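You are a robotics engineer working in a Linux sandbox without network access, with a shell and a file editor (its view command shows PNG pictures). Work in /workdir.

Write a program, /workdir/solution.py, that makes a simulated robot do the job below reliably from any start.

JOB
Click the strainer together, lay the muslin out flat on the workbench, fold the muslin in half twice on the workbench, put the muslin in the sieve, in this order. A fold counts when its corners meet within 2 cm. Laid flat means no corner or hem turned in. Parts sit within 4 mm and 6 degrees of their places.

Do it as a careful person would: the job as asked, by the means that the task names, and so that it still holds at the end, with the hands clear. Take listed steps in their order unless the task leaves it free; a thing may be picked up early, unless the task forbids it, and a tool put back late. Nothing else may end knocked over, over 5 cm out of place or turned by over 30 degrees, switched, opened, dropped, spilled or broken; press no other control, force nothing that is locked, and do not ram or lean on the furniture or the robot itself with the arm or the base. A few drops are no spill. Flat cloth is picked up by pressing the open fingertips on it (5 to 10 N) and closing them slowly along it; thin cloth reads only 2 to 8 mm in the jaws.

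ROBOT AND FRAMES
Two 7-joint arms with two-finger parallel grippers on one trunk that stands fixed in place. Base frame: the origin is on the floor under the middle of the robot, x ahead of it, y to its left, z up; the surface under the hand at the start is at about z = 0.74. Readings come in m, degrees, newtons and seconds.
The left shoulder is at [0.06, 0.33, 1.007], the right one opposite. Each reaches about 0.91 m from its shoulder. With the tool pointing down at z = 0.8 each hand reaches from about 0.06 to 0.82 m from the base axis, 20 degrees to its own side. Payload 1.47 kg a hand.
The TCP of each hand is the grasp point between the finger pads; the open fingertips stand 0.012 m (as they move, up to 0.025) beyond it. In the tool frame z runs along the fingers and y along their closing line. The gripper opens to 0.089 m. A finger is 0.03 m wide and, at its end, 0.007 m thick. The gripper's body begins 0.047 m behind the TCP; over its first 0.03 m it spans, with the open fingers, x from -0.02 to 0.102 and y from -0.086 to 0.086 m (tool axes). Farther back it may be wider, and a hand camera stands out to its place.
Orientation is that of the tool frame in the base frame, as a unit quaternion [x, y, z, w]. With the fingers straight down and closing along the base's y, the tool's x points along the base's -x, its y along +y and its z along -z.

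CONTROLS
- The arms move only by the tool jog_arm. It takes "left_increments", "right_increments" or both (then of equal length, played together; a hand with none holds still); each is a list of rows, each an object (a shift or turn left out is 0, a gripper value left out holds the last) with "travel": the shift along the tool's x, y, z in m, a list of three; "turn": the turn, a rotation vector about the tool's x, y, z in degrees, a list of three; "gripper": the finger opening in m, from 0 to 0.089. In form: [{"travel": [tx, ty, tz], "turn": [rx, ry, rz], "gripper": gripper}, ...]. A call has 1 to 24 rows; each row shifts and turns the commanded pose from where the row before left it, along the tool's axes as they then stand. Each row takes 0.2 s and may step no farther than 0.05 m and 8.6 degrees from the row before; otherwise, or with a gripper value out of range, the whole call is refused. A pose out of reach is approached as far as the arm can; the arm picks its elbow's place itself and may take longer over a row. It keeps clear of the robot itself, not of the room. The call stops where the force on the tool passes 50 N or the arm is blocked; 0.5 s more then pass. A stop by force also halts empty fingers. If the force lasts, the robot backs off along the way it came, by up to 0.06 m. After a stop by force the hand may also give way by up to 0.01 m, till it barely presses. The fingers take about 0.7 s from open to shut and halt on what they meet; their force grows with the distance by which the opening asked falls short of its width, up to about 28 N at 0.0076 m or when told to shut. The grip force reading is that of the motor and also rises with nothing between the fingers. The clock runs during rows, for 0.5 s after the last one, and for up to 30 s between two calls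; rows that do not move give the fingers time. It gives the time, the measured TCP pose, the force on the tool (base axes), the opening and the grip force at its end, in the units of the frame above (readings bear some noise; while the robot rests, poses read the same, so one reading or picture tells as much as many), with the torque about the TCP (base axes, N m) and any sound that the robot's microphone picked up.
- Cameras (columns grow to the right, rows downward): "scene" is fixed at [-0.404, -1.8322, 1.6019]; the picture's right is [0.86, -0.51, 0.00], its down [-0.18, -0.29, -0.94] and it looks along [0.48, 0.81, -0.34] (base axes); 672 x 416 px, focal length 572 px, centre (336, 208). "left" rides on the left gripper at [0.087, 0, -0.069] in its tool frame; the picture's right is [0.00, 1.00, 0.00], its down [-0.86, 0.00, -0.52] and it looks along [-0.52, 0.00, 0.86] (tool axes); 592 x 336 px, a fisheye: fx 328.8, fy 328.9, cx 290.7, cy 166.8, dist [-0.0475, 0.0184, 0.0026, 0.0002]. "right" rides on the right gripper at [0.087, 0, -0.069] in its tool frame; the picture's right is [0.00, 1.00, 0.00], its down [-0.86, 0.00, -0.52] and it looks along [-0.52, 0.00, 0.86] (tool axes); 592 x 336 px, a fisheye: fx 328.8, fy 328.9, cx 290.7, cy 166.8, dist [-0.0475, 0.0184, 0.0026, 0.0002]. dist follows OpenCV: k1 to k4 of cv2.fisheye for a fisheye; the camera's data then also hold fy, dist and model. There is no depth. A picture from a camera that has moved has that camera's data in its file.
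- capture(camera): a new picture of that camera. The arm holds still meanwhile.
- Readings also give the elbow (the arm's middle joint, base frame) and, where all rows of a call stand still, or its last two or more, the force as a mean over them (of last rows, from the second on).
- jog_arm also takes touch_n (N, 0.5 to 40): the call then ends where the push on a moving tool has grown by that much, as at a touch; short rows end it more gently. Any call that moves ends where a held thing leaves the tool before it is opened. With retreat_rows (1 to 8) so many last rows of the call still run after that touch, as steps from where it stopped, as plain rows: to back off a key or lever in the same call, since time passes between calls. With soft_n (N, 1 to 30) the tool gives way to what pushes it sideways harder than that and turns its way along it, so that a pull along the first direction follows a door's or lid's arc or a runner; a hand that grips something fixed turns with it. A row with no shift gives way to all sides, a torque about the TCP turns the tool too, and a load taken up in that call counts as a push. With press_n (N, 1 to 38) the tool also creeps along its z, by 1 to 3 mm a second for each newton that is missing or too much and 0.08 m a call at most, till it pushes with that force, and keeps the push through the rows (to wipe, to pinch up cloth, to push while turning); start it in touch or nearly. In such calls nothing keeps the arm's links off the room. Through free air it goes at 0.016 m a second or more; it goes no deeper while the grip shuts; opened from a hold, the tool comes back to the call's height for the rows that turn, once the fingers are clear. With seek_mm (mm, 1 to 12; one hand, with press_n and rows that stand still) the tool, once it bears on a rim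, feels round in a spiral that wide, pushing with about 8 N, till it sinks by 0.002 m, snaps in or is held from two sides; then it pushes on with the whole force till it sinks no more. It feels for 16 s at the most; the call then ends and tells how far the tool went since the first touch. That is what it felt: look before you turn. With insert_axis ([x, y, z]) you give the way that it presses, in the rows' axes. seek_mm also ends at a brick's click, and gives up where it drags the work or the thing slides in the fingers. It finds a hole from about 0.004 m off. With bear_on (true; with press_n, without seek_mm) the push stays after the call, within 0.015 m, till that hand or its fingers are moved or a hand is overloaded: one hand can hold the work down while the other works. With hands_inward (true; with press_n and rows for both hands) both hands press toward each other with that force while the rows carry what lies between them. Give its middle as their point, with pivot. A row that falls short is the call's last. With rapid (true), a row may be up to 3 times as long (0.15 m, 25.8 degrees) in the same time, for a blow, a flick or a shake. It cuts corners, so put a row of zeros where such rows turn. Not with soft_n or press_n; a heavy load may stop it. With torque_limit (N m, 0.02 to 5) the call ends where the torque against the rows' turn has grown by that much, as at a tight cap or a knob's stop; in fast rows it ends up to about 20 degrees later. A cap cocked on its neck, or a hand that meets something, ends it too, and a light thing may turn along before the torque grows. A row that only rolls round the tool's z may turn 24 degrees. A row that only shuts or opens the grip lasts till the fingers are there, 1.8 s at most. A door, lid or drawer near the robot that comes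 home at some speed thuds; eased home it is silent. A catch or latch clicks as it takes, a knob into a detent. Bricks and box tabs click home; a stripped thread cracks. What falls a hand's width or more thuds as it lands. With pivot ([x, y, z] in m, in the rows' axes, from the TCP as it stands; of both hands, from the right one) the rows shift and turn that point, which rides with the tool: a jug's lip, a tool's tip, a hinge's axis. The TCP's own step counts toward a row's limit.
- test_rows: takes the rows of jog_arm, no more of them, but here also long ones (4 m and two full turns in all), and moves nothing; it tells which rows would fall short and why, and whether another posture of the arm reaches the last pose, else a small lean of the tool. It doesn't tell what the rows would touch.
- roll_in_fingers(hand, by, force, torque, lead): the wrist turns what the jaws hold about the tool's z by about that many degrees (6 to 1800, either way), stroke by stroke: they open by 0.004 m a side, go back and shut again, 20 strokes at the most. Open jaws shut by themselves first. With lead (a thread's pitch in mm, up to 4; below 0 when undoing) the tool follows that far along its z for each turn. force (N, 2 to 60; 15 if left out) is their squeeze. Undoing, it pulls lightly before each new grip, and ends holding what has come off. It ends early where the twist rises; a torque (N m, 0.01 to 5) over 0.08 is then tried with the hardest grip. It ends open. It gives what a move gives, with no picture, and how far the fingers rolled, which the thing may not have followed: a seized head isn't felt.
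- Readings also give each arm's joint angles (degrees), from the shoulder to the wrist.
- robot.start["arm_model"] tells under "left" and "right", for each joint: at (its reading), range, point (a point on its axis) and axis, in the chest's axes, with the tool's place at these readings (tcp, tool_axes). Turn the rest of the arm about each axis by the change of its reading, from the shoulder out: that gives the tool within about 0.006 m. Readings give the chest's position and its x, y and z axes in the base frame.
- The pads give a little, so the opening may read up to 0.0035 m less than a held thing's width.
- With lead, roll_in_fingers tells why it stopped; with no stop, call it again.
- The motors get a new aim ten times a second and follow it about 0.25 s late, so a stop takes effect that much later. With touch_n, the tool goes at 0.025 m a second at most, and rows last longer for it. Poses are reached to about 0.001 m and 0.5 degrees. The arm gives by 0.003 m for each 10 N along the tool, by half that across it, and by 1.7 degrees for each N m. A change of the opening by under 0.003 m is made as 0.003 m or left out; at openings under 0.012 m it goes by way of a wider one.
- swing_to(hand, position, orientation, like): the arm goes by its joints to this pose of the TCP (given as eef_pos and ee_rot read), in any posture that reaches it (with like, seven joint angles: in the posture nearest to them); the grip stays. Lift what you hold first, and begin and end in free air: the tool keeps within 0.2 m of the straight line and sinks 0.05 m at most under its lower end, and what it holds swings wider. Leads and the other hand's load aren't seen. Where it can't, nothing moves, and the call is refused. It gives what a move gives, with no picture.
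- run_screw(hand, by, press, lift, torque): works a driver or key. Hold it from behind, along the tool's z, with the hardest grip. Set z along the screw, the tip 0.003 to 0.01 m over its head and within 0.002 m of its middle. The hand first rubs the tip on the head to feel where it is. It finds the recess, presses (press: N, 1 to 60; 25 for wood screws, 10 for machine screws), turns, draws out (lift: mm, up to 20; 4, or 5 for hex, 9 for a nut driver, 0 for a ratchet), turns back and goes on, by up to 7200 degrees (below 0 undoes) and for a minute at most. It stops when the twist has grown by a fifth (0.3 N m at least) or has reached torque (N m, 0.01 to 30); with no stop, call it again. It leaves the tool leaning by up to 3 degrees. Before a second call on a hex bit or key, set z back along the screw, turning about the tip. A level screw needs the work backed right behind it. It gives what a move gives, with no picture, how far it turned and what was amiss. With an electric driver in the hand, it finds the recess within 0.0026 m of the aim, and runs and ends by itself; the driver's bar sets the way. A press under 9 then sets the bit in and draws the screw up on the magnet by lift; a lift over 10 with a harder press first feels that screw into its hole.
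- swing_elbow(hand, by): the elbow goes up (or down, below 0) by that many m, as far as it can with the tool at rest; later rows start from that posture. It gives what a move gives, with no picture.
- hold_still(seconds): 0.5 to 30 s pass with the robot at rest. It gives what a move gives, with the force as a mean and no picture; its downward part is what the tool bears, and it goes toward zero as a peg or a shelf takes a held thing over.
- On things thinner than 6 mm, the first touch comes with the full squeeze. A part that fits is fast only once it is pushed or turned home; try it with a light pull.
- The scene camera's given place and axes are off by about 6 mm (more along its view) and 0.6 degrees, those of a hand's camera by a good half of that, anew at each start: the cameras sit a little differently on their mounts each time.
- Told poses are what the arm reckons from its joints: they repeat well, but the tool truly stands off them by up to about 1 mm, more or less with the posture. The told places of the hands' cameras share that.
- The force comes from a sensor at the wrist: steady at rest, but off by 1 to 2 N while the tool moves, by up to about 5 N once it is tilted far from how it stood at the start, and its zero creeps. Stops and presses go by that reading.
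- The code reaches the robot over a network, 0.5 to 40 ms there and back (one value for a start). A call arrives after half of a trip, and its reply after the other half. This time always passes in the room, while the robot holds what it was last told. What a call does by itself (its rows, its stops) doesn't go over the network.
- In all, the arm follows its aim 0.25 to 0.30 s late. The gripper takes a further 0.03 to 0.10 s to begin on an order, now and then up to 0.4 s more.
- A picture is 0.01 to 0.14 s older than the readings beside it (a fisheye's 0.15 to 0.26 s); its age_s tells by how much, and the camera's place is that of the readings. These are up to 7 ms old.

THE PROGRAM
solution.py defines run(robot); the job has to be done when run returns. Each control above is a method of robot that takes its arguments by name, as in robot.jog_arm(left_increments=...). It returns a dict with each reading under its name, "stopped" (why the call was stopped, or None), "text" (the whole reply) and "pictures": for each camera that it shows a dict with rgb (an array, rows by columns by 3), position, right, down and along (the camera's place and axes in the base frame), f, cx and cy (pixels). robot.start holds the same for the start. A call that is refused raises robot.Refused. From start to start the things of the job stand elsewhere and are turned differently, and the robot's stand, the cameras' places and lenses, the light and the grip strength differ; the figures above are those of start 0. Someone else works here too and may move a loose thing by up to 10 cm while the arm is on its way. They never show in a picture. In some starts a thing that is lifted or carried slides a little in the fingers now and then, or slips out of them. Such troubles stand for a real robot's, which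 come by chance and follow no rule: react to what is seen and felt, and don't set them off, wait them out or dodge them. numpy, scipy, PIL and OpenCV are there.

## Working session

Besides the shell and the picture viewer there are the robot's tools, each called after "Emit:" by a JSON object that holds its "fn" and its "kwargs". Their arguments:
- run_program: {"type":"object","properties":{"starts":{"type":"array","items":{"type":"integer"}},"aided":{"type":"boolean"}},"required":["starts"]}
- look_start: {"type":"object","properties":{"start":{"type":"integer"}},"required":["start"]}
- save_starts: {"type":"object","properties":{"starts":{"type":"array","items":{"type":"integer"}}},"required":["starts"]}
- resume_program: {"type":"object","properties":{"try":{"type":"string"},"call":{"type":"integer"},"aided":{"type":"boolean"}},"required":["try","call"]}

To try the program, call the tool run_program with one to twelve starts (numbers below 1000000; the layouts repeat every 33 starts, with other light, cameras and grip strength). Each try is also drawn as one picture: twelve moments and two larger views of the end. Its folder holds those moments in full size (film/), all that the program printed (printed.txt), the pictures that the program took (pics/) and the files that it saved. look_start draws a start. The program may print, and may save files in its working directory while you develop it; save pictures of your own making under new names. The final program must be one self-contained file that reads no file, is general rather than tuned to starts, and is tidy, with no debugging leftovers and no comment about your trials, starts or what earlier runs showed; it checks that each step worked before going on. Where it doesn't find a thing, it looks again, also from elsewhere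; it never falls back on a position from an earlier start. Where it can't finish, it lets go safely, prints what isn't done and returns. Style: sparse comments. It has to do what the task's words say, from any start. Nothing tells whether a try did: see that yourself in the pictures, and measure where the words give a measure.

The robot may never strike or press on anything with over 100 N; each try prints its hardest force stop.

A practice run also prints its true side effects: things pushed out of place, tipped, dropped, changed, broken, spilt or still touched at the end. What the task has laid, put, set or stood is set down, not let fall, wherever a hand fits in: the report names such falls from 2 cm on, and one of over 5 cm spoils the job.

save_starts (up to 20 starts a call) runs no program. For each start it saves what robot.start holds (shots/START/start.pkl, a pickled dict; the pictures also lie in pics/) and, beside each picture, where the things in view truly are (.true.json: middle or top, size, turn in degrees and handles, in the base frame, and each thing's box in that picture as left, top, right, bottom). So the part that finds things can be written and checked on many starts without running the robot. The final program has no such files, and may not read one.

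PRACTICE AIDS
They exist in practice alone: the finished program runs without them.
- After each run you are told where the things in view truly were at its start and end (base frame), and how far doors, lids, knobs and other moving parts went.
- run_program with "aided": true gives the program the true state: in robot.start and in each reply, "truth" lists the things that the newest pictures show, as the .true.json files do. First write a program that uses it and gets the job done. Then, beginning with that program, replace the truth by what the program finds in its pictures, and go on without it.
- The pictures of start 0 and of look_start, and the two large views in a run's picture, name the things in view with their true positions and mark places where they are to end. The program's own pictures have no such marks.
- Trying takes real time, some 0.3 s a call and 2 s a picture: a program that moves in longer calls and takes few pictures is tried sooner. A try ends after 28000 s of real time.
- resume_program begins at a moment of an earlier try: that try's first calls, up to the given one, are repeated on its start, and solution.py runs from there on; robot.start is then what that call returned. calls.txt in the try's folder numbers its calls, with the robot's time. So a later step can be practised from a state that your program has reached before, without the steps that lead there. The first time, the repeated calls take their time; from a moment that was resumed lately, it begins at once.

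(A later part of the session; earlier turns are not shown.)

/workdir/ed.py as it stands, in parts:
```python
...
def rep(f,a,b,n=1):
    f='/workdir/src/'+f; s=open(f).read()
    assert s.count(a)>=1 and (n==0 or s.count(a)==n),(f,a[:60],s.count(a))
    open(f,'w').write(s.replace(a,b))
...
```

View /workdir/tmp/a.png

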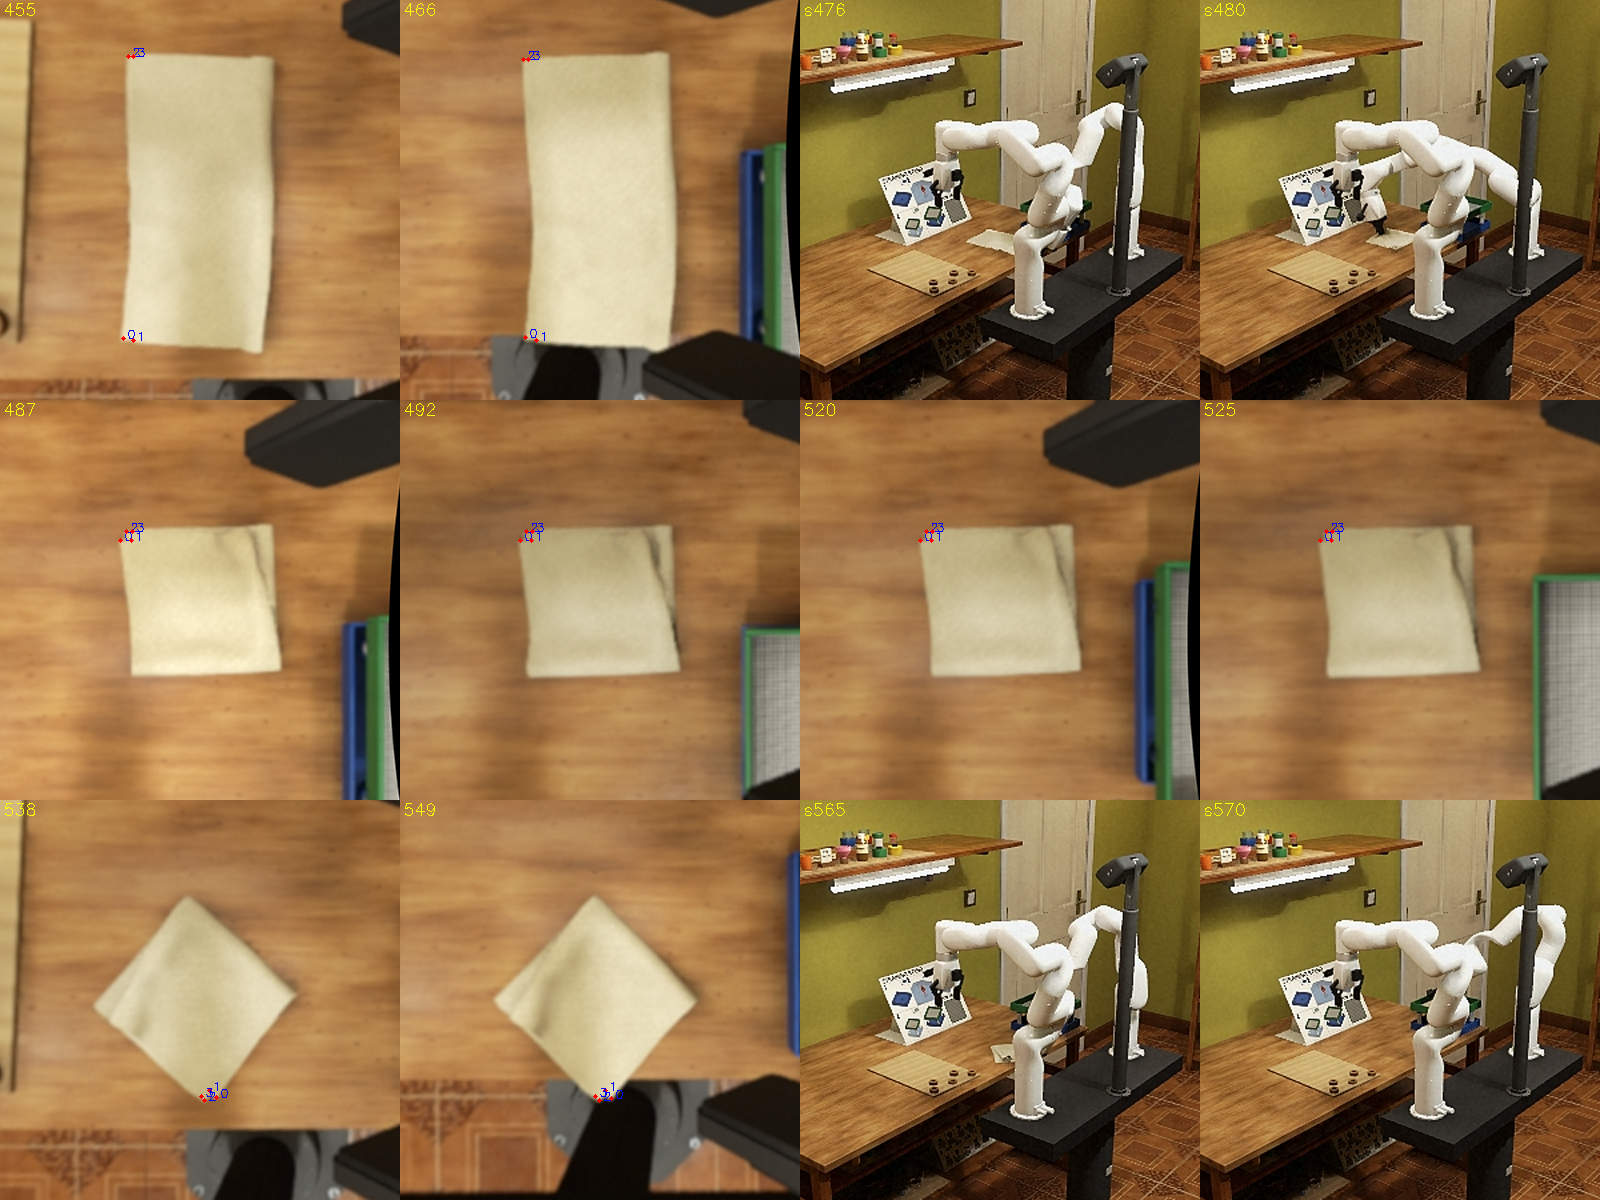

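```bash
cd /workdir; ls; ls keep; wc -l src/*.py; cat build.sh
```

```text
build.sh
cl.sh
data.py
e1.py
e2.py
e3.py
e40.py
e41.py
e42.py
ed.py
f1.py
f2.py
feat.py
fs.py
keep
lay.py
lg.sh
lib0.py
lib1.py
mkset.py
mkstate.py
mont.py
mos.py
mv.py
mv2.py
pics
pics.py
raw.py
rel.py
runs
sc.py
shots
show.py
sn.py
solution.py
src
start0
state.py
t1.py
t10.py
t11.py
t12.py
t13.py
t14.py
t15.py
t16.py
t17.py
t18.py
t19.py
t2.py
t20.py
t21.py
t22.py
t23.py
t24.py
t25.py
t26.py
t27.py
t28.py
t29.py
t3.py
t30.py
t31.py
t32.py
t33.py
t4.py
t40.py
t41.py
t42.py
t43.py
t5.py
t6.py
t7.py
t8.py
t9.py
tmp
tr.py
truth.py
v8.sh
v9.sh
vt.py
x1.py
x10.py
x11.py
x2.py
x3.py
x4.py
x5.py
x6.py
x7.py
x8.py
x9.py
xb.sh
final_085.py
src_085
src_091
   149 src/a_base.py
   219 src/b_view.py
   218 src/c_find.py
   237 src/d_arm.py
   145 src/e_bench.py
   497 src/f_build.py
   455 src/g_cloth.py
    18 src/y_run.py
    50 src/z_dev.py
  1988 total
#!/bin/bash
cd /workdir
if [ "$1" = final ]; then cat src/[a-y]_*.py | grep -v '  #D$' > solution.py; else cat src/[a-y]_*.py "$@" src/z_dev.py > solution.py; fi
python3 -c "import solution" && wc -l solution.py
```

```bash
cd /workdir; cat src/g_cloth.py
```

```text
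# ---------------------------------------------------------------- the muslin

# The fingertips' way through each fold: x, y and z from its end, then the roll and the yaw of the hand.
# The yaw keeps the loose corners of the second fold from sagging under.
FOLDS = [[(-0.255, 0, 0.050, -10, 0), (-0.203, 0, 0.104, 12, 0), (-0.147, 0, 0.136, 28, 0), (-0.100, 0, 0.114, 30, 0),
          (-0.052, 0, 0.079, 30, 0), (-0.015, 0, 0.040, 26, 0), (0.000, 0, 0.012, 20, 0)],
         [(-0.262, 0, 0.030, -15, 0), (-0.200, 0, 0.060, 18, 12), (-0.122, 0, 0.090, 28, 18), (-0.068, 0.004, 0.092, 28, 18),
          (-0.031, 0.010, 0.068, 26, 15), (-0.013, 0.012, 0.035, 22, 10), (-0.002, 0.001, 0.012, 20, 0)]]
SHAPES = np.array([(1, 1), (1, 0.5), (0.5, 0.5)]) * SIDE
SPAN = 0.141
OVERHANGS = (0.007, 0.0095, 0.026)
Corner = namedtuple('Corner', 'p inward doubt')
Hem = namedtuple('Hem', 'middle length askew doubt flaw')


def fingers_at(point, R, opening=0.0):
    return Pose(np.asarray(point) - R[:, 2] * tip(opening), R, opening)


def edgewise(point, side, roll, opening=0.0, yaw=0):
    """The near fingertip at the point, the camera inward, the fingers pointing ahead for a roll below 0."""
    near_shoulder = max(0, point[1] * side - np.interp(point[0], [0.23, 0.28, 0.36], [0.130, 0.155, 0.25]))
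    R = spin(yaw) @ turn([side * np.degrees(near_shoulder / WRIST), 0, 0]) @ ori(90 * side, 0, -roll * side)
    return fingers_at(point - R[:, 1] * side * opening / 2, R, opening)


class Sheet:
    """The muslin as it lies: its outline, and the least rectangle round that, with the long side first."""

    def __init__(self, mask):
        self.mask, self.depth, self.inside = mask, depth_in(mask), xyz(GRID[mask], BENCH)
        self.area = mask.sum() * CELL ** 2
        rim = max(cv2.findContours(np.uint8(mask), cv2.RETR_EXTERNAL, cv2.CHAIN_APPROX_NONE)[0], key=len)[:, 0]
        self.rim = xyz(GRID[rim[:, 1], rim[:, 0]], BENCH)
        centre, size, yaw = cv2.minAreaRect(np.float32(self.rim[:, :2] * 1000))
        self.p, self.size = xyz(np.array(centre) / 1000, BENCH), np.sort(size)[::-1] / 1000
        self.yaw = wrap(yaw + 90 * (size[1] > size[0]), 180)
        self.box = lattice([-0.5, 0.5], [-0.5, 0.5], [0]) * xyz(self.size, 0) @ spin(self.yaw).T + self.p
        self.gaps = norm(self.box[:, None] - self.rim).min(1)

    def is_folded(self, times):
        """Whether it has the size of so many true folds, with every corner out."""
        excess = self.size - SHAPES[times]
        return -0.012 < excess.min() and excess.max() < 0.019 and self.gaps.max() < 0.018 and self.area > 0.9 * self.size.prod()

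    def end(self, direction, y=None):
        """The middle of the far (1) or near (-1) hem, or its point at this y."""
        points = self.inside if y is None else self.inside[np.abs(self.inside[:, 1] - y) < 0.02]
        band = points[points[:, 0] * direction > (points[:, 0] * direction).max() - 0.04]
        inner = (band[:, 0] * direction).min() * direction
        return np.array([2 * band[:, 0].mean() - inner, np.percentile(band[:, 1], [2, 98]).mean(), BENCH])

    @cached_property
    def corners(self):
        """The points of the outline that may be corners of the cloth."""
        shares = np.array([sample(cv2.filter2D(np.float32(self.mask), -1, disc(r) / disc(r).sum()), cell_of(self.rim))
                           for r in (0.02, 0.04, 0.07)])
        sharp = shares[:2].mean(0)
        found = []
        for i in np.argsort(sharp):
            if sharp[i] < 0.42 and all(norm(self.rim[i] - other.p) > 0.05 for other in found):
                near = self.inside[norm(self.inside - self.rim[i]) < 0.04]
                found.append(Corner(self.rim[i], unit(near.mean(0) - self.rim[i]), np.abs(shares[:, i] - 0.27).sum()))
        return found

    def hems(self):
        """The pairs of corners that may be the ends of one hem with the cloth on its left, the surest first."""
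        found = []
        for a, b in permutations(self.corners, 2):
            length = norm(b.p - a.p)
            bulge = ((self.rim - a.p) @ np.cross(unit(b.p - a.p), UP)).max()
            bay = norm(np.linspace(a.p, b.p, 20)[:, None] - self.rim).min(1).max()
            if 0.22 < length < SIDE + 0.02 and bulge < 0.06:
                doubt = a.doubt + b.doubt + 3 * abs(length - SIDE) + 5 * max(bulge, bay)
                found.append(Hem((a.p + b.p) / 2, length, wrap(heading(b.p - a.p) + 90), doubt, max(bulge, SIDE - length)))
        return sorted(found, key=lambda hem: hem.doubt + 0.12 * (abs(hem.askew) > 55))

    def hold_near(self, point, R, opening):
        """The pose nearest to the point that has both fingertips on the cloth."""
        tips = np.outer([-1, 1], R[:, 1] * (opening / 2 + 0.003))
        room = sample(self.depth, cell_of(self.inside[:, None] + tips)).min(1)
        best = (norm(self.inside - point) + 100 * np.maximum(0.012 - opening / 12 - room, 0)).argmin()
        return fingers_at(self.inside[best] + R[:, 0] * np.clip(R[2, 0] / 15, -0.012, 0.012), R, opening)


class Muslin:
    """Spreads and folds the muslin in the middle of the bench, between the strainer and the board."""

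    def __init__(self, rig, bench):
        self.rig, self.bench = rig, bench
        self.sides = {rig.left: 1, rig.right: -1}
        self.edge = bench.front
        left = bench.board.place(PLANK.points)[:, 1].min() - SIDE / 2 - 0.02
        self.middle = min(max(0, bench.side + 0.385), left)
        self.place = np.array([self.edge + 0.19, self.middle, BENCH])
        self.strainer = np.array([self.edge + 0.078, np.clip(self.middle - 0.36, bench.side + 0.07, bench.side + 0.115)])
        self.last_seen = xyz(GRID[bench.heap].mean(0), BENCH) if bench.heap.any() else self.place
        self.folds, self.turned, self.covered = 0, 0.0, 0.0
        self.tries, self.pulled_at, self.stretched = 0, [], False
        self.misses, self.one_layer = 0, OPEN
        bench.heap[:] = False

    @property
    def overhang(self):
        return OVERHANGS[self.folds] + 0.003 * (self.misses % 3)

    def run(self):
        attempt(self.rig, self.place_strainer, 4)
        if not any(attempt(self.rig, self.advance, 5, self.place_strainer) for _ in range(16)):
            raise Failed('the muslin does not stay flat and folded')
        if self.covered < 0.55:
            raise Failed('the muslin lies bunched in the sieve')

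    def advance(self):
        """Takes the next step from the state that the cloth is seen in; tells whether that was the last."""
        rig, side = self.rig, self.bench.side
        sheet = self.find()
        if sheet.rim[:, 0].min() < self.edge + 0.006:
            self.push(sheet, np.array([0.065, 0, 0]), 0)
            return False
        folds = next((n for n in range(self.folds, -1, -1) if sheet.is_folded(n)), None)
        log('STATE', folds); _S['N'] = _S.get('N', 0) + (folds is None); assert _S['N'] < _S.get('most', 9)  #D
        self.folds = folds or 0
        if folds is None:
            self.spread(sheet)
        elif folds == 0:
            self.fold(self.line_up(sheet, self.middle), {rig.left: SPAN, rig.right: -SPAN})
        elif folds == 1:
            y = max(np.interp(self.edge, [0.28, 0.38], [-0.07, -0.16]), side + 0.345)
            self.fold(self.line_up(sheet, y), {rig.right: 0.003})
        else:
            self.strainer = np.array([max(self.edge + 0.125, 0.48), side + 0.125])
            self.place_strainer()
            self.transfer(self.line_up(self.find(), max(-0.05, side + 0.385)))
        return folds == 2

    def find_strainer(self):
        bench = self.bench
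        self.rig.right.loosen()
        for shift, height in (0, 0.24), (0, 0.32), (0.15, 0.32):
            views = self.rig.right.look_round(bench.tray.p + [0, shift, 0], height, (-85, 85))
            if tray := find_square(TRAY, views, BENCH + TRAY_SEAT, 'xyw'):
                check(tray)  #D
                bench.tray, bench.basin = tray, Body(BASIN, xyz(tray.p, BENCH), tray.R)
                return views
        raise Failed('the strainer is not found')

    def place_strainer(self):
        goal = Body(TRAY, xyz(self.strainer, BENCH + TRAY_SEAT), np.eye(3))
        park(self.rig.left)
        for _ in range(3):
            self.find_strainer()
            if norm(self.bench.tray.p - goal.p) < 0.012:
                return
            drag(self.rig.right, self.bench.tray, goal)
            self.bench.tray = goal
        raise Failed('the strainer is not where it was put')

    def views_of(self, target):
        rig = self.rig
        rig.glide({arm: arm.within_reach(raised(arm.pose, max(0, BENCH + 0.19 - arm.p[2]))) for arm in rig.arms})
        for arm in rig.arms:
            arm.loosen()
        rig.glide({arm: arm.within_reach(look_pose(target, 0.52, 90 * side, -16)) for arm, side in self.sides.items()})
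        return [rig.left.look(), rig.right.picture()]

    def strainer_has_moved(self, views):
        """Whether its colours show beside the place where it was left."""
        tray, basin = self.bench.tray, self.bench.basin
        colours = np.concatenate([top_views(views, colour, BENCH, [tray, basin], 0.35) for colour in ('blue', 'green')])
        beside = (np.abs(GRID - tray.p[:2] - [0, 0.1]) < [0.2, 0.14]).all(-1)
        return depth_in(beside & (np.fmax.reduce(colours) > 0.8)).max() > 0.009

    def look(self, target=None):
        """The muslin as both hands see it from above."""
        bench = self.bench
        target = self.place if target is None else target
        views = self.views_of(target)
        if self.strainer_has_moved(views):
            log('strainer moved')  #D
            self.place_strainer()
            views = self.views_of(target)
        seen = agreed(top_views(views, 'cloth', BENCH + 0.002, [bench.tray, bench.basin, bench.board], 0.35)) > 0.5
        seen &= (cv2.dilate(bench.floor, disc(0.004)) < BENCH + 0.002) & (GRID > [bench.front + 0.002, bench.side]).all(-1)
        found = patches(seen, 0.025)
        if not found:
            raise Failed('the muslin is not seen')
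        sheet = Sheet(max(found, key=np.sum))
        self.turned = self.turned * bool(self.folds) + wrap(sheet.yaw - self.turned * bool(self.folds), 90)
        cloth('look', sheet.p[:2].round(3), sheet.size.round(3), 'yaw %.1f area %.3f' % (sheet.yaw, sheet.area / SIDE ** 2), (sheet.gaps * 1000).round())  #D
        return sheet

    def find(self):
        """Looks about till the muslin is well in view."""
        for target in self.last_seen, self.place + [0.15, -0.25, 0], self.place + [0.1, 0.1, 0]:
            with suppress(Failed):
                sheet = self.look(target)
                self.last_seen = self.place
                return sheet if norm(sheet.p - target) < 0.115 else self.look(sheet.p)
        raise Failed('the muslin is not found')

    def follow(self, steps, step=0.04, **options):
        """Moves the hands together through steps that give a pose for each."""
        return self.rig.go({arm: [poses[arm] for poses in steps] for arm in steps[0]}, step, **options)

    def lift(self, arms, by):
        self.follow([{arm: raised(arm.pose, by) for arm in arms}], 0.02)

    def check_held(self, arms):
        if min(arm.opening for arm in arms) < 0.001:
            raise Failed('the muslin is not in the fingers')

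    def touch_down(self, poses, force):
        """Brings the fingertips down on the cloth."""
        self.rig.glide({arm: arm.within_reach(raised(poses[arm], 0.16)) if arm in poses else arm.rest for arm in self.sides})
        self.follow([{arm: raised(pose, 0.04) for arm, pose in poses.items()}], 0.025)
        self.follow([{arm: raised(pose, 0.014) for arm, pose in poses.items()}], 0.005, touch_n=4)
        for arm, pose in poses.items():
            arm.move(raised(pose, -0.008), step=0.002, touch_n=force)
            if arm.p[2] > pose.p[2] + 0.016:
                raise Failed('the fingers did not come down on the muslin')

    def slide(self, poses, *stops, by=0.0, force=3):
        """Slides the cloth over the bench under the fingertips; each stop gives a shift for each hand."""
        self.touch_down(poses, 1.5)
        steps = [np.zeros((len(poses), 3))] * 4
        for stop in np.array(stops):
            steps.extend(np.linspace(steps[-1], stop, 3 + int(max(norm(stop - steps[-1]).max() / 0.012, abs(by) / 5)))[1:])
        angles = np.r_[0, 0, 0, np.linspace(0, by, len(steps) - 3)]
        self.rig.play({arm: [Pose(arm.p + shifts[i], spin(angle) @ arm.R) for shifts, angle in zip(steps, angles)]
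                       for i, arm in enumerate(poses)}, press_n=force)
        self.turned += by
        self.lift(poses, 0.06)

    def palms(self, x, y, shift):
        """Both hands side by side on the cloth, leaning as far as the reach needs."""
        poses = {}
        for arm, side in self.sides.items():
            for pitch in 0, 12, -12, 24:
                pose = poses[arm] = fingers_at((x, y + side * 0.112, BENCH), ori(180, pitch), 0.06)
                if arm.reaches(raised(pose, 0.06), raised(pose._replace(p=pose.p + shift), 0.06)):
                    break
        return poses

    def push(self, sheet, shift, by):
        """Shifts the cloth and turns it about its middle, keeping it flat."""
        if sheet.size[1] > 0.25 and sheet.area > 0.88 * sheet.size.prod():
            poses = self.palms(sheet.p[0] + 0.09 * np.sign(shift[0]), sheet.p[1], shift)
            return self.slide(poses, [shift + (spin(by) - np.eye(3)) @ (pose.p - sheet.p) for pose in poses.values()], by=by)
        arm = self.rig.right
        yaw = arm.outward(sheet.p) - by / 2
        yaw += wrap(sheet.yaw + 90 - yaw, 180 if sheet.size[0] > 0.25 else 90)
        self.slide({arm: sheet.hold_near(sheet.inside.mean(0), ori(yaw), OPEN)}, [shift], by=by * 1.04)

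    def spread(self, sheet):
        """Hangs the cloth out by a straight hem; till one lies in front, it stretches, turns or draws the cloth open."""
        self.bench.map_obstacles()
        log('corners', [((c.p[:2] * 1000).round().astype(int).tolist(), round(heading(c.inward)), round(c.doubt, 2)) for c in sheet.corners])  #D
        [log('hem', hem.middle, round(hem.length, 3), round(hem.askew), round(hem.doubt, 2), round(hem.flaw, 3)) for hem in sheet.hems()[:3]]  #D
        shift = self.place + [0.02, 0, 0] - sheet.inside.mean(0)
        straight = 0.017 + 0.004 * self.tries
        hem = next((hem for hem in sheet.hems() if hem.flaw < straight or not self.stretched), None)
        self.tries, self.stretched = self.tries + 1, False
        if not hem or hem.doubt > 0.55 + 0.04 * self.tries or norm(shift) > 0.2:
            self.pull_out(sheet)
        elif hem.flaw < straight and self.draw(sheet, hem, self.edge - self.overhang, 0.038):
            self.scoop({arm: self.middle + side * SPAN for arm, side in self.sides.items()})
            self.hang_and_lay()
        elif hem.flaw >= straight and self.draw(sheet, hem, self.edge + 0.05, 0.014):
            self.stretched = True
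        elif abs(hem.askew) > 20:
            self.push(sheet, shift, np.clip(-hem.askew, -100, 100))
        else:
            self.pull_out(sheet)

    def draw(self, sheet, hem, x, inset):
        """Stretches the hem and slides it to this x, with the fingertips so far inside it, if the hands have room for that."""
        if abs(hem.askew) > 50:
            return False
        middles = np.linspace(hem.middle, (x, self.middle, BENCH), 8)
        now, *_, goal = stages = [Body(None, p, spin(a)) for p, a in zip(middles, np.linspace(hem.askew, 0, 8))]
        poses, shifts = {}, []
        for arm, side in self.sides.items():
            for span, pitch in lattice(np.linspace(max(hem.length / 2 - 1.1 * inset, 0.095), 0.095, 3), [0, 12, 24]):
                R = turn([0, -pitch, 0]) @ ori(hem.askew + (270 if side * span < -0.118 else 180))
                poses[arm] = sheet.hold_near(now.place([inset, side * span, 0]), R, 0)
                tightness = max(self.bench.tightness(carried(poses[arm], now, stage), on_bench=True) for stage in stages)
                if tightness < 100 and arm.reaches(raised(poses[arm], 0.06)):
                    break
            else:
                return False
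            shifts.append(carried(poses[arm], now, goal).p - poses[arm].p + [0, side * max(0, SIDE - hem.length) / 2, 0])
        self.slide(poses, shifts, by=-hem.askew)
        return True

    def on_corner(self, arm, sheet, corner, goal):
        """A cost and a pose with the shut fingertips on the corner and the hand's camera over the cloth."""
        options = []
        for twist, pitch in lattice(range(-60, 61, 20), (0, 12, -12, -20, 24, 36)):
            pose = sheet.hold_near(corner.p, ori(heading(-corner.inward) + twist, pitch), 0)
            repeats = sum(norm(pose.p - old.p) < 0.015 and norm(turn_of(pose.R @ old.R.T)) < 25 for old in self.pulled_at)
            cost = self.bench.tightness(pose, on_bench=True) / 400 + (abs(twist) + 2 * abs(pitch)) / 600 + 0.5 * repeats
            options.append((cost, pose))
        options.sort(key=lambda option: option[0])
        return next(((cost, pose) for cost, pose in options
                     if arm.reaches(pose, raised(pose, 0.06), fingers_at(goal, pose.R))), (np.inf, None))

    def pull_out(self, sheet):
        """Draws the cloth by one corner across the bench, round the strainer."""
        goals = [self.place + [-0.05, 0.14, 0], self.place + [-0.05, -0.14, 0], xyz(self.strainer + [0.24, 0.04], BENCH)]
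        options = [(np.inf, None, None, None)]
        for corner, (arm, side), goal in product(sheet.corners, self.sides.items(), goals):
            if norm(goal - corner.p) > 0.1 and min(side * corner.p[1], side * goal[1]) > -0.19:
                cost, pose = self.on_corner(arm, sheet, corner, goal)
                ahead = unit(goal - sheet.p) @ unit(corner.p - sheet.p)
                options.append((cost + corner.doubt + 1.5 * corner.p[0] - 0.5 * ahead - norm(goal - sheet.p), arm, pose, goal))
        cost, arm, pose, goal = min(options, key=lambda option: option[0])
        if cost == np.inf:
            raise Failed('no corner of the muslin can be reached')
        right, left = sorted([pose.p, goal], key=lambda p: p[1])
        clear = np.array([right[0], self.strainer[1] + 0.21, BENCH])
        stops = [clear, goal] if right[1] < clear[1] < left[1] else [goal]
        log('pull', arm.name, pose.p, lean_and_yaw(pose.R), goal, round(cost, 2), np.sort([o[0] for o in options])[:5].round(2))  #D
        self.pulled_at.append(pose)
        self.slide({arm: pose}, *[[xyz(stop - pose.p, 0)] for stop in stops], force=5)

    def hang_and_lay(self):
        """Lifts the cloth by the held corners, draws it taut and lays it down from the far hem on."""
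        rig = self.rig

        def hands(x, z, roll=0, opening=0.0):
            points = {arm: (self.edge + x, self.middle + side * half, BENCH + z) for arm, side in self.sides.items()}
            return {arm: edgewise(points[arm], side, roll)._replace(opening=opening) for arm, side in self.sides.items()}

        self.tries = 0
        half = SPAN
        self.follow([{arm: Pose(arm.p + [0.03, 0, 0.04], arm.R) for arm in rig.arms}], 0.02)
        rig.glide(hands(0.20, 0.17), 0.025)
        rig.glide(hands(0.25, 0.35), 0.025)
        half = 0.16
        self.follow([hands(0.25, 0.35)], 0.0015, touch_n=2)
        half = (rig.left.p[1] - rig.right.p[1]) / 2 - 0.003
        log('taut', half), snap()  #D
        far = min(0.45, 0.77 - self.edge)
        way = [hands(far, 0.335, -24), hands(far - 0.07, 0.27, -24), hands(0.11, 0.05, -15), hands(0.05, 0.006, -15)]
        try:
            self.follow(way, 0.018)
        except Failed:
            # Cloth that hangs from one hand is still laid out rather than dropped in a heap.
            self.follow([poses for poses in way[:-1] if poses[rig.left].p[2] < rig.left.p[2] - 0.02] + way[-1:], 0.018)
        self.follow([hands(0.05, 0.006, -15, 0.04)] * 4 + [hands(0.03, 0.02, -15, 0.04), hands(0.03, 0.08, 0, 0.04)], 0.015)

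    def line_up(self, sheet, y):
        """Brings the hem to be folded, or at last the four corners, just over the front edge."""
        for slack in np.linspace(0.004, 0.007, 7):
            by = (0, 90, 225)[self.folds] - self.turned
            centre = sheet.p if self.folds == 2 or abs(by) > 15 else sheet.end(1) - toward(-by) * SIDE / 2
            shift = np.array([self.edge + SIDE / (8 ** 0.5 if self.folds == 2 else 2) - self.overhang, y, BENCH]) - centre
            log('line up', shift, by)  #D
            if abs(by) > 15:
                shift = self.place + [0.015 if self.folds < 2 else -0.04, 0, 0] - centre
            elif abs(shift[0]) + abs(np.radians(by)) * (0.08, 0.04, 0.02)[self.folds] < slack and abs(shift[1]) < 0.02:
                return sheet
            self.push(sheet, shift, by)
            sheet = self.look()
            if abs(sheet.area / SHAPES[self.folds].prod() - 1) > 0.25:
                raise Failed('the muslin has lost its shape')
        raise Failed('the muslin does not line up with the edge')

    def scoop(self, places):
        """Gets one finger under what hangs over the edge, lifts it level and shuts the other finger on it."""
        def hands(x, z, opening=0.085):
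            return {arm: edgewise((self.edge + x, y, BENCH + z), self.sides[arm], -33, opening) for arm, y in places.items()}

        for arm in self.sides:
            arm.unwind()
        _S['robot'].capture(camera='scene'), cloth('before scoop')  #D
        for arm, pose in hands(-0.012, 0.14).items():
            arm.swing_to(pose)
        low = np.interp(self.edge, [0.24, 0.27], [-0.026, -0.032])
        if self.follow([hands(-0.02 - self.overhang / 2, 0), hands(-0.016, low + 0.005)], 0.02, touch_n=12):
            raise Failed('something is in the way at the edge of the bench')
        self.follow([hands(-0.002, low)], 0.02)
        steps = [hands(-0.002, z) for z in np.r_[np.linspace(low, 0.004, 9), 0.004]]
        steps += [hands(0.003, 0.004, opening) for opening in np.r_[0.085, np.linspace(0.085, 0, 12), 0, 0]]
        self.rig.play({arm: [poses[arm] for poses in steps] for arm in places})
        snap('right', 'scene')  #D
        self.misses += 1
        self.check_held(places)
        thickness = min(arm.opening for arm in places)
        if not self.folds:
            self.one_layer = min(self.one_layer, thickness)
        elif thickness < self.one_layer + 0.00015 * self.folds ** 2:
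            raise Failed('not every layer of the muslin is in the fingers')
        self.misses = 0

    def fold(self, sheet, spans):
        """Takes the near hem over onto the far one; the spans are the hands' distances from its middle."""
        def hand(arm, x, y, z, roll, yaw):
            # Two hands keep the hem taut, and the left one leads a little against the bias of the weave.
            point = ends[arm] + [x, y, z] + np.array([0.004, 0.0025, 0.065 * z]) * self.sides[arm] * (len(spans) - 1)
            poses = [edgewise(point, self.sides[arm], less, yaw=yaw) for less in range(roll, -17, -2)]
            return next(filter(arm.reaches, poses), poses[0])

        def hands(*step, opening=0.0):
            return {arm: hand(arm, *step)._replace(opening=opening) for arm in spans}

        ends = {arm: sheet.end(1, sheet.end(1)[1] + span) for arm, span in spans.items()}
        for end in ends.values():
            overhang = self.edge + SIDE - end[0]
            end[0] -= overhang + 0.012
        log('fold', list(ends.values()))  #D
        self.scoop({arm: sheet.end(-1)[1] + span for arm, span in spans.items()})
        path = FOLDS[self.folds]
        self.follow([hands(*step) for step in path], 0.015)
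        snap('right', 'scene')  #D
        self.check_held(spans)
        self.folds += 1
        gap = max(arm.opening for arm in spans) / 2 + 0.014
        self.follow([hands(*step, opening=gap) for step in [path[-1]] * 4 + [(0.03, 0, 0.016, 20, 0), (0.03, 0, 0.05, 20, 0)]], 0.01)
        self.follow([hands(-0.02, 0, 0.12, 0, 0, opening=gap)], 0.03)

    def transfer(self, sheet):
        """Lifts the folded cloth by its four corners and lays it along the diagonal of the sieve."""
        empty = self.look_in_sieve()
        arm, tray = self.rig.right, self.bench.tray
        R = spin(wrap(tray.yaw, 90) - 45)

        def over_bench(x, z):
            return edgewise((self.edge + x, y, BENCH + z), -1, -37)

        def over_sieve(along, z, roll):
            return fingers_at(tray.p + R @ [along - 0.010, 0, MESH + z], R @ ori(-90, 0, roll))

        y = sheet.box[sheet.box[:, 0].argmin(), 1]
        self.scoop({arm: y})
        arm.move(over_bench(0.01, 0.06), over_bench(0.09, 0.22), over_bench(0.18, 0.35),
                 over_sieve(0.135, 0.255, -35), over_sieve(0.115, 0.196, -35), over_sieve(0.056, 0.127, -42),
                 over_sieve(-0.023, 0.059, -42), over_sieve(-0.058, 0.025, -33), step=0.02)
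        snap('right', 'scene')  #D
        self.check_held([arm])
        arm.grip(0.025)
        arm.move(Pose(arm.p - arm.R[:, 2] * 0.08, arm.R), step=0.015)
        self.covered = np.mean(self.look_in_sieve() > empty + 0.04)
        log('covered', self.covered), cloth('sieve')  #D
        if self.covered < 0.15:
            raise Failed('the muslin is not in the sieve')

    def look_in_sieve(self):
        """How yellow each spot of the sieve is; the cloth is more so than the mesh."""
        views, tray = self.find_strainer(), self.bench.tray
        spots = tray.p + lattice(*[np.linspace(-0.1, 0.1, 51)] * 2, [MESH]) @ spin(wrap(tray.yaw, 90)).T
        return sample(np.fmin.reduce(top_views(views, 'yellow', spots[0, 2])), cell_of(spots))
```

```bash
cd /workdir; cat ed.py; python3 - <<'E'
from ed import *
rep('g_cloth.py',"(-0.031, 0.010, 0.068, 26, 15), (-0.013, 0.012, 0.035, 22, 10), (-0.002, 0.001, 0.012, 20, 0)]]","(-0.031, 0.009, 0.068, 26, 15), (-0.012, 0.010, 0.035, 22, 10), (-0.001, -0.002, 0.012, 20, 0)]]")
E
./build.sh; cat t43.py; cat lay.py | head -30; ls runs | tail -30
```

```text
import sys
def rep(f,a,b,n=1):
    f='/workdir/src/'+f; s=open(f).read()
    assert s.count(a)>=1 and (n==0 or s.count(a)==n),(f,a[:60],s.count(a))
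    open(f,'w').write(s.replace(a,b))
def block(f,a,z,b):
    """replace from the start of a up to the start of z"""
    f='/workdir/src/'+f; s=open(f).read(); assert s.count(a)==1,(a,s.count(a)); i=s.index(a); j=s.index(z,i+1) if z else len(s)
    open(f,'w').write(s[:i]+b+s[j:])
1988 solution.py
import glob,re,sys,numpy as np,ast
np.set_printoptions(linewidth=250,suppress=True)
def gap(c): return np.linalg.norm(c[:,None,:2]-c[None,:,:2],axis=-1).max()
A=[];B=[];C=[]
for d in sorted(glob.glob('runs/%s_start*/log.txt'%sys.argv[1])):
    L=open(d).read().split('\n'); f1=f2=s=pre=flat=None; last=None
    for l in L:
        m=re.search(r'CLOTH (look|sieve|before).*?(\[\[.*\]\])',l)
        if m:
            last=np.array(ast.literal_eval(m[2]),float)
            if m[1]=='sieve': s=last
            if m[1]=='before': pre=last
        if 'STATE 0' in l: flat=last
        if 'STATE 1' in l: f1=last
        if 'STATE 2' in l: f2=last
    if s is None: continue
    o=np.argsort(np.arctan2(*(flat-flat.mean(0))[:,1::-1].T))[[2,1,0,3]]  # far left, far right, near right, near left
    f1,f2,s=f1[o],f2[o],s[o]
    a=np.r_[(f1[3]-f1[0])[:2],(f1[2]-f1[1])[:2]]; b=(f2-f2[1])[[0,2,3],:2].ravel(); c=(s-s[1])[[0,2,3],:2].ravel()
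    A.append(a);B.append(b);C.append(c)
    print(d[5:-8].replace('_start',' '),a.astype(int),b.astype(int),c.astype(int),'gaps %.0f %.0f %.0f'%(gap(f2),gap(pre),gap(s)))
for X in A,B,C: print(np.mean(X,0).round(1),np.std(X,0).round(1))
if len(sys.argv)>2:
    B=np.array(B).reshape(-1,3,2); C=np.array(C).reshape(-1,3,2); z=np.zeros((len(B),1,2)); w=np.array([1,0,1])[:,None]
    for dx in 0,2,3,4,5:
        print(dx,[ '%d: %.1f/%.0f/%.0f'%(dy,np.mean(g**4)**.25,g[0].max(),g[1].max()) for dy in (0,-2,-3,-4,-5) for g in [np.array([[gap(x) for x in np.concatenate([X+w*s,z],1)] for X,s in ((B,[dx,dy]),(C,[-dy,dx]))])]])
from truth import *
import numpy as np, cv2
from mont import mont
def rect(t):
    c=np.array(t.get('centre',t.get('top'))[:2]); a=np.radians(t['yaw']); R=np.array([[np.cos(a),-np.sin(a)],[np.sin(a),np.cos(a)]])
    s=np.array(t['size'][:2])/2
    if t['name']=='stand leg' and t['tilt']>45: s=np.array([0.011,0.041])
    return c+(np.array([[1,1],[1,-1],[-1,-1],[-1,1]])*s)@R.T
if __name__=='__main__':
  ims=[]
  for s in range(33):
    T=things(s); im=np.full((260,400,3),255,np.uint8)
    px=lambda P:np.c_[(0.72-P[:,1])*300,(1.05-P[:,0])*300]
    for t in T:
        if t['name'] in('muslin','sieve'): continue
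        cv2.polylines(im,[(px(rect(t))*16).astype(np.int32)],True,{'catch basin':(255,0,0),'mesh tray':(0,160,0),'drain plug':(0,0,255),'stand leg':(0,0,0)}.get(t['name'],(90,140,180)),1,cv2.LINE_AA,4)
    B=rect([t for t in T if t['name']=='catch basin'][0]); D=[t for t in T if t['name']=='strainer board']
    g=rect(D[0])[:,1].min()-B[:,1].max() if D else 0
    cv2.putText(im,'%d gap %.3f'%(s,g),(5,15),0,0.5,(0,0,0)); ims.append(im); print(s,round(g,3),end='; ')
  mont(ims,5,'tmp/m.jpg',0.95)
091_start1108
091_start1125
091_start1141
091_start1174
091_start1191
091_start1207
092_start1012
092_start1023
092_start1042
092_start1059
092_start1075
092_start1092
092_start1108
092_start1125
092_start1141
092_start1174
092_start1191
092_start1207
093_start1042
093_start1108
093_start1125
093_start1141
093_start1224
093_start1230
093_start1234
093_start1240
093_start1245
093_start1250
093_start1257
093_start1273
```

```bash
cd /workdir; cat src/z_dev.py; cat src/y_run.py; cat lg.sh; cat cl.sh
```

```text
# ================= dev hooks
import pickle as _pk, time as _tm, traceback as _tb
np.set_printoptions(precision=4, suppress=True, linewidth=250, legacy='1.25')
_S = {'t': 0, 'truth': [], 'n': 0, 'calls': 0, 'all': {}}
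_print = print
def log(*a):
    with open('log.txt', 'a') as f: _print('%6.1f #%d' % (_S['t'], _S['calls']), *a, file=f)
def print(*a): _print(*a); log('PRINT', *a)
_NAMES = {'basin': 'catch basin', 'tray': 'mesh tray', 'leg': 'stand leg', 'plug': 'drain plug'}
def check(b, *a):
    T = [t for t in _S['truth'] if t['name'] == _NAMES[b.kind.name]]
    if not T: return log('CHECK', b.kind.name, b.centre, 'tilt %.0f m %.2f' % (b.tilt, b.match), *a)
    t = min(T, key=lambda t: norm(t['centre'] - b.centre))
    log('CHECK', b.kind.name, b.centre.round(3), 'err', ((b.centre - t['centre']) * 1000).round(1), 'tilt %.0f/%d' % (b.tilt, t['tilt']), 'yaw %.1f' % wrap(b.yaw - t['yaw'], 90) if b.kind in (TRAY, BASIN) else '', 'm %.2f' % b.match, *a)
def snap(*cams):
    for c in cams or ('scene',): _S['robot'].capture(camera=c)
    cloth('snap')
def true(name): return [t for t in _S['truth'] if t['name'] == name]
def cloth(*a):
    for m in _S['truth']:
        if m['name'] == 'muslin':
            c = np.array(m['own_corners']); log('CLOTH', *a, (c * 1000).round().astype(int).tolist(), 'top', m['top_z'], 'open', m['lies_open'], 'sides', (norm(c - np.roll(c, -1, 0)) * 1000).round().astype(int)); return c
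MODEL = {'left': {'at': [122.15, -31.5, -97.94, 101.9, -32.36, 75.69, -148.24], 'range': [[-175.0, 175.0], [-116.0, 118.0], [-175.0, 175.0], [-3.0, 181.0], [-175.0, 175.0], [-95.0, 178.0], [-175.0, 175.0]], 'point': [[0.06, 0.33, 0.0], [0.06, 0.33, 0.0], [0.1415, 0.4596, 0.2498], [0.1888, 0.4372, 0.246], [0.5066, 0.2894, 0.2251], [0.5066, 0.2894, 0.2251], [0.5714, 0.2495, 0.1282]], 'axis': [[0.0, 0.0, -1.0], [0.8467, -0.5321, 0.0], [-0.278, -0.4424, -0.8527], [0.3325, 0.7885, -0.5175], [-0.8245, 0.5094, 0.2464], [0.5259, 0.8505, 0.0016], [-0.0015, -0.0009, 1.0]], 'slides': [False, False, False, False, False, False, False], 'tcp': [0.5717, 0.2497, -0.0216], 'tool_axes': [[-1.0, -0.0004, -0.0015], [-0.0004, 1.0, 0.0009], [0.0015, 0.0009, -1.0]]}, 'right': {'at': [82.83, -23.05, -51.71, 124.88, -18.96, 70.91, -140.16], 'range': [[-175.0, 175.0], [-116.0, 118.0], [-175.0, 175.0], [-3.0, 181.0], [-175.0, 175.0], [-95.0, 178.0], [-175.0, 175.0]], 'point': [[0.06, -0.33, 0.0], [0.06, -0.33, 0.0], [0.0457, -0.4438, 0.2696], [0.0903, -0.4193, 0.2823], [0.3732, -0.2157, 0.2395], [0.3732, -0.2157, 0.2395], [0.4315, -0.167, 0.1425]], 'axis': [[0.0, 0.0, 1.0], [-0.9922, 0.1249, 0.0], [-0.0489, -0.3884, 0.9202], [-0.5246, 0.794, 0.3073], [0.7252, 0.6058, -0.3272], [-0.6411, 0.7675, 0.0002], [-0.0003, 0.0, -1.0]], 'slides': [False, False, False, False, False, False, False], 'tcp': [0.4315, -0.167, -0.0073], 'tool_axes': [[-1.0, -0.0005, 0.0003], [-0.0005, 1.0, 0.0001], [-0.0003, 0.0, -1.0]]}}
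class _Spy:
    def __init__(s, robot):
        _S['robot'] = s; s.r = robot; s.start = dict(robot.start); s.Refused = robot.Refused; s.last = dict(robot.start)
        if 'arm_model' not in s.start: s.start.update(s.hold_still(seconds=0.5), arm_model=MODEL)
    def __getattr__(s, name):
        def f(**k):
            r = getattr(s.r, name)(**k); _S['calls'] += 1
            s.last.update(r); _S['t'] = s.last['time']
            if r.get('truth'): _S['truth'] = r['truth']; _S['all'].update({t['name']: t for t in r['truth']})
            extra = [l[:150] for l in r['text'].split('\n') if not l.startswith(('time', 'left_', 'right_', 'chest', 'right joints', 'left joints', 'truth', 'taken', 'stops so far', 'head pan')) and 'as much as was asked' not in l]
            if name in ('jog_arm', 'swing_to'):
                for h in HANDS:
                    if h + '_increments' in k or k.get('hand') == h:
                        log('   .', h[0], np.array(r[h + '_eef_pos']), np.round(r[h + '_joint angles']).astype(int), 'F', r[h + '_contact_force'], 'g', r[h + '_opening'], r[h + '_grip_force'], {a: b for a, b in k.items() if a[-2:] in ('_n', 'mm')} or '')
            if extra: log('!!', extra)
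            if name == 'capture':
                _S['n'] += 1; _pk.dump((r['pictures'][k['camera']], {a: b for a, b in s.last.items() if a != 'pictures'}), open('cap_%03d_%s.pkl' % (_S['calls'], k['camera']), 'wb'))
            return r
        return f
_run = run
def run(robot):
    t = _tm.time()
    try: _run(_Spy(robot))
    except Exception as e: log(_tb.format_exc()); _print('EXC', repr(e))
    log('END wall %.0f cpu %.0f' % (_tm.time() - t, _tm.process_time()))
def run(robot):
    rig = Rig(robot)
    bench = Bench(rig)
    left_to_do = ['click the strainer together', 'lay the muslin flat, fold it twice and put it in the sieve']
    try:
        for arm in rig.right, rig.left:
            attempt(rig, arm.unwind, 2)
        attempt(rig, bench.explore, 3)
        for job in Assembly, Muslin:
            job(rig, bench).run()
            left_to_do.pop(0)
    except Failed as trouble:
        print(f'not done: {"; ".join(left_to_do)} ({trouble})')
    finally:
        with suppress(Failed):
            let_go(rig)
            for arm in rig.arms:
                park(arm)
#!/bin/bash
# lg.sh run start [from_call to_call]
awk -v a=${3:-0} -v b=${4:-99999} '{n=substr($2,2)+0; if ($2 ~ /^#/ && n>=a && n<=b) print}' /workdir/runs/$(printf %03d $1)_start$2/log.txt | sed -E 's/ +/ /g; s/^ ?[0-9.]+ //; s/\[ /[/g; s/ \]/]/g; s/array//g' | cut -c1-${W:-170}
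#!/bin/bash
# cl.sh run start [from to]: cloth log and pictures
W=240 ./lg.sh "$@" | grep -v ' \. [lr] '
python3 t19.py $1 $2 $(./lg.sh "$@" | awk '/CLOTH look/{print substr($1,2)} /CLOTH snap/{print "s" substr($1,2)}' | tail -${N:-12})
```

```bash
cd /workdir; for d in runs/0[5-9]*_start*; do s=${d##*start}; l=$(grep -m1 -ih 'front' $d/log.txt 2>/dev/null | cut -c1-110); [ -n "$l" ] && echo "$((s%33)) $s $l"; done | sort -n | awk '!seen[$1]++' | cut -c1-120
```

```text
0 1023   53.3 #38 front 0.38052136394267516 side -0.44643646152473604 board [0.6387 0.3902 0.74  ] 3.5410907669363603
1 1024   53.4 #38 front 0.330067734269123 side -0.45019065967314065 board [0.5544 0.3559 0.74  ] 0.34428853505662643
2 1025   53.0 #38 front 0.38161916648554617 side -0.347297134766795 board [0.629  0.4478 0.74  ] 1.4501100059110645
3 1026   53.9 #38 front 0.33164304130057903 side -0.4465078928513082 board [0.5757 0.352  0.74  ] -3.9709808328499614
4 1027   53.3 #38 front 0.38054511050764883 side -0.4968658361371091 board [0.604  0.3049 0.74  ] -0.0352265584711199
5 1028   52.8 #38 front 0.3310775729889537 side -0.4993113363799304 board [0.5794 0.3021 0.74  ] 0.1481326559285515
6 1029   53.9 #38 front 0.3314723647158439 side -0.3993654750847533 board [0.5781 0.4205 0.74  ] 0.5308973419202914
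7 1030   53.0 #38 front 0.231273722699155 side -0.4490797252740059 board [0.4504 0.3539 0.74  ] -8.678820737986014
8 1031   54.0 #38 front 0.28104353548171684 side -0.4489070336632366 board [0.531  0.3782 0.74  ] 3.006466682896055
9 1032   52.8 #38 front 0.2320297728648613 side -0.4488813081198228 board [0.4552 0.3549 0.74  ] 0.09496843111043292
10 10   54.4 #38 front 0.232088577051315 side -0.44781669128455415 board [0.861  0.2166 0.74  ] 11.241547801417765
11 143   53.0 #38 front 0.2812934386386567 side -0.3990330801308686 board [0.5049 0.4054 0.74  ] 0.041719118609984784
12 1002   53.5 #38 front 0.28089309194030176 side -0.3996269493166997 board [0.5048 0.4049 0.74  ] -0.0238350710930313
13 1234   53.3 #38 front 0.2805664420057751 side -0.4469289705280298 board [0.535  0.3514 0.74  ] -1.0265144765222052
14 14   54.6 #38 front 0.28123348498252076 side -0.4011744453955872 board [0.5362 0.306  0.74  ] 1.32974144057076
15 15   54.9 #38 front 0.2800168809231341 side -0.5481124042805461 board [0.505 0.255 0.74 ] 0.23227722172380633
16 148   54.8 #38 front 0.2803007373062811 side -0.3491402854347621 board [0.5184 0.4676 0.74  ] 0.8362750992043736
17 149   53.4 #38 front 0.32974744451294236 side -0.4474645604617151 board [0.5667 0.3816 0.74  ] -1.3671044359885556
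18 150   54.1 #38 front 0.38016588489432973 side -0.4979658704717657 board [0.6229 0.3276 0.74  ] 6.631049123591703
19 1042   53.8 #38 front 0.3310678277179582 side -0.498460283464621 board [0.5621 0.3224 0.74  ] -2.5825204264419166
20 152   54.2 #38 front 0.38031437238492294 side -0.49854123159330443 board [0.6272 0.3226 0.74  ] 1.8827269639896709
21 153   53.6 #38 front 0.3808288424654413 side -0.4984544335689289 board [0.6054 0.3067 0.74  ] 0.1733385940619401
22 1012   53.5 #38 front 0.2813541565293998 side -0.49883643177613485 board [0.5298 0.3427 0.74  ] 7.799921164563478
23 1013   53.8 #38 front 0.3804114366149181 side -0.4464313106788325 board [0.5885 0.3543 0.74  ] -3.498446104777836
24 1014   54.3 #38 front 0.27920957242075395 side -0.3978185569200446 board [0.5204 0.3749 0.74  ] 0.25340726196778096
25 1015   54.1 #38 front 0.28034844179320795 side -0.44799558996321837 board [0.4912 0.3764 0.74  ] 5.39177719987724
26 1016   54.7 #38 front 0.33205363411240296 side -0.396873341175205 board [0.586  0.4395 0.74  ] 9.431686847623116
27 1017   54.1 #38 front 0.2818302961428371 side -0.44944120317710656 board [0.5412 0.3905 0.74  ] 7.295773875145102
28 1018   53.5 #38 front 0.28086390450885385 side -0.4478055696860973 board [0.5333 0.3489 0.74  ] 7.451044611173034
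29 1019   54.0 #38 front 0.22960563025474295 side -0.4473652442576382 board [0.4787 0.3788 0.74  ] 12.142074208418508
30 1020   54.0 #38 front 0.3802215528996757 side -0.4999110458412036 board [0.6068 0.3427 0.74  ] 0.45340186217521433
31 1021   54.6 #38 front 0.2810949224677928 side -0.4498781323186115 board [0.5196 0.3707 0.74  ] -1.7074799440670314
32 1022   53.7 #38 front 0.23141958105086174 side -0.34992233441200427 board [0.453  0.4376 0.74  ] -0.567472480891614
```

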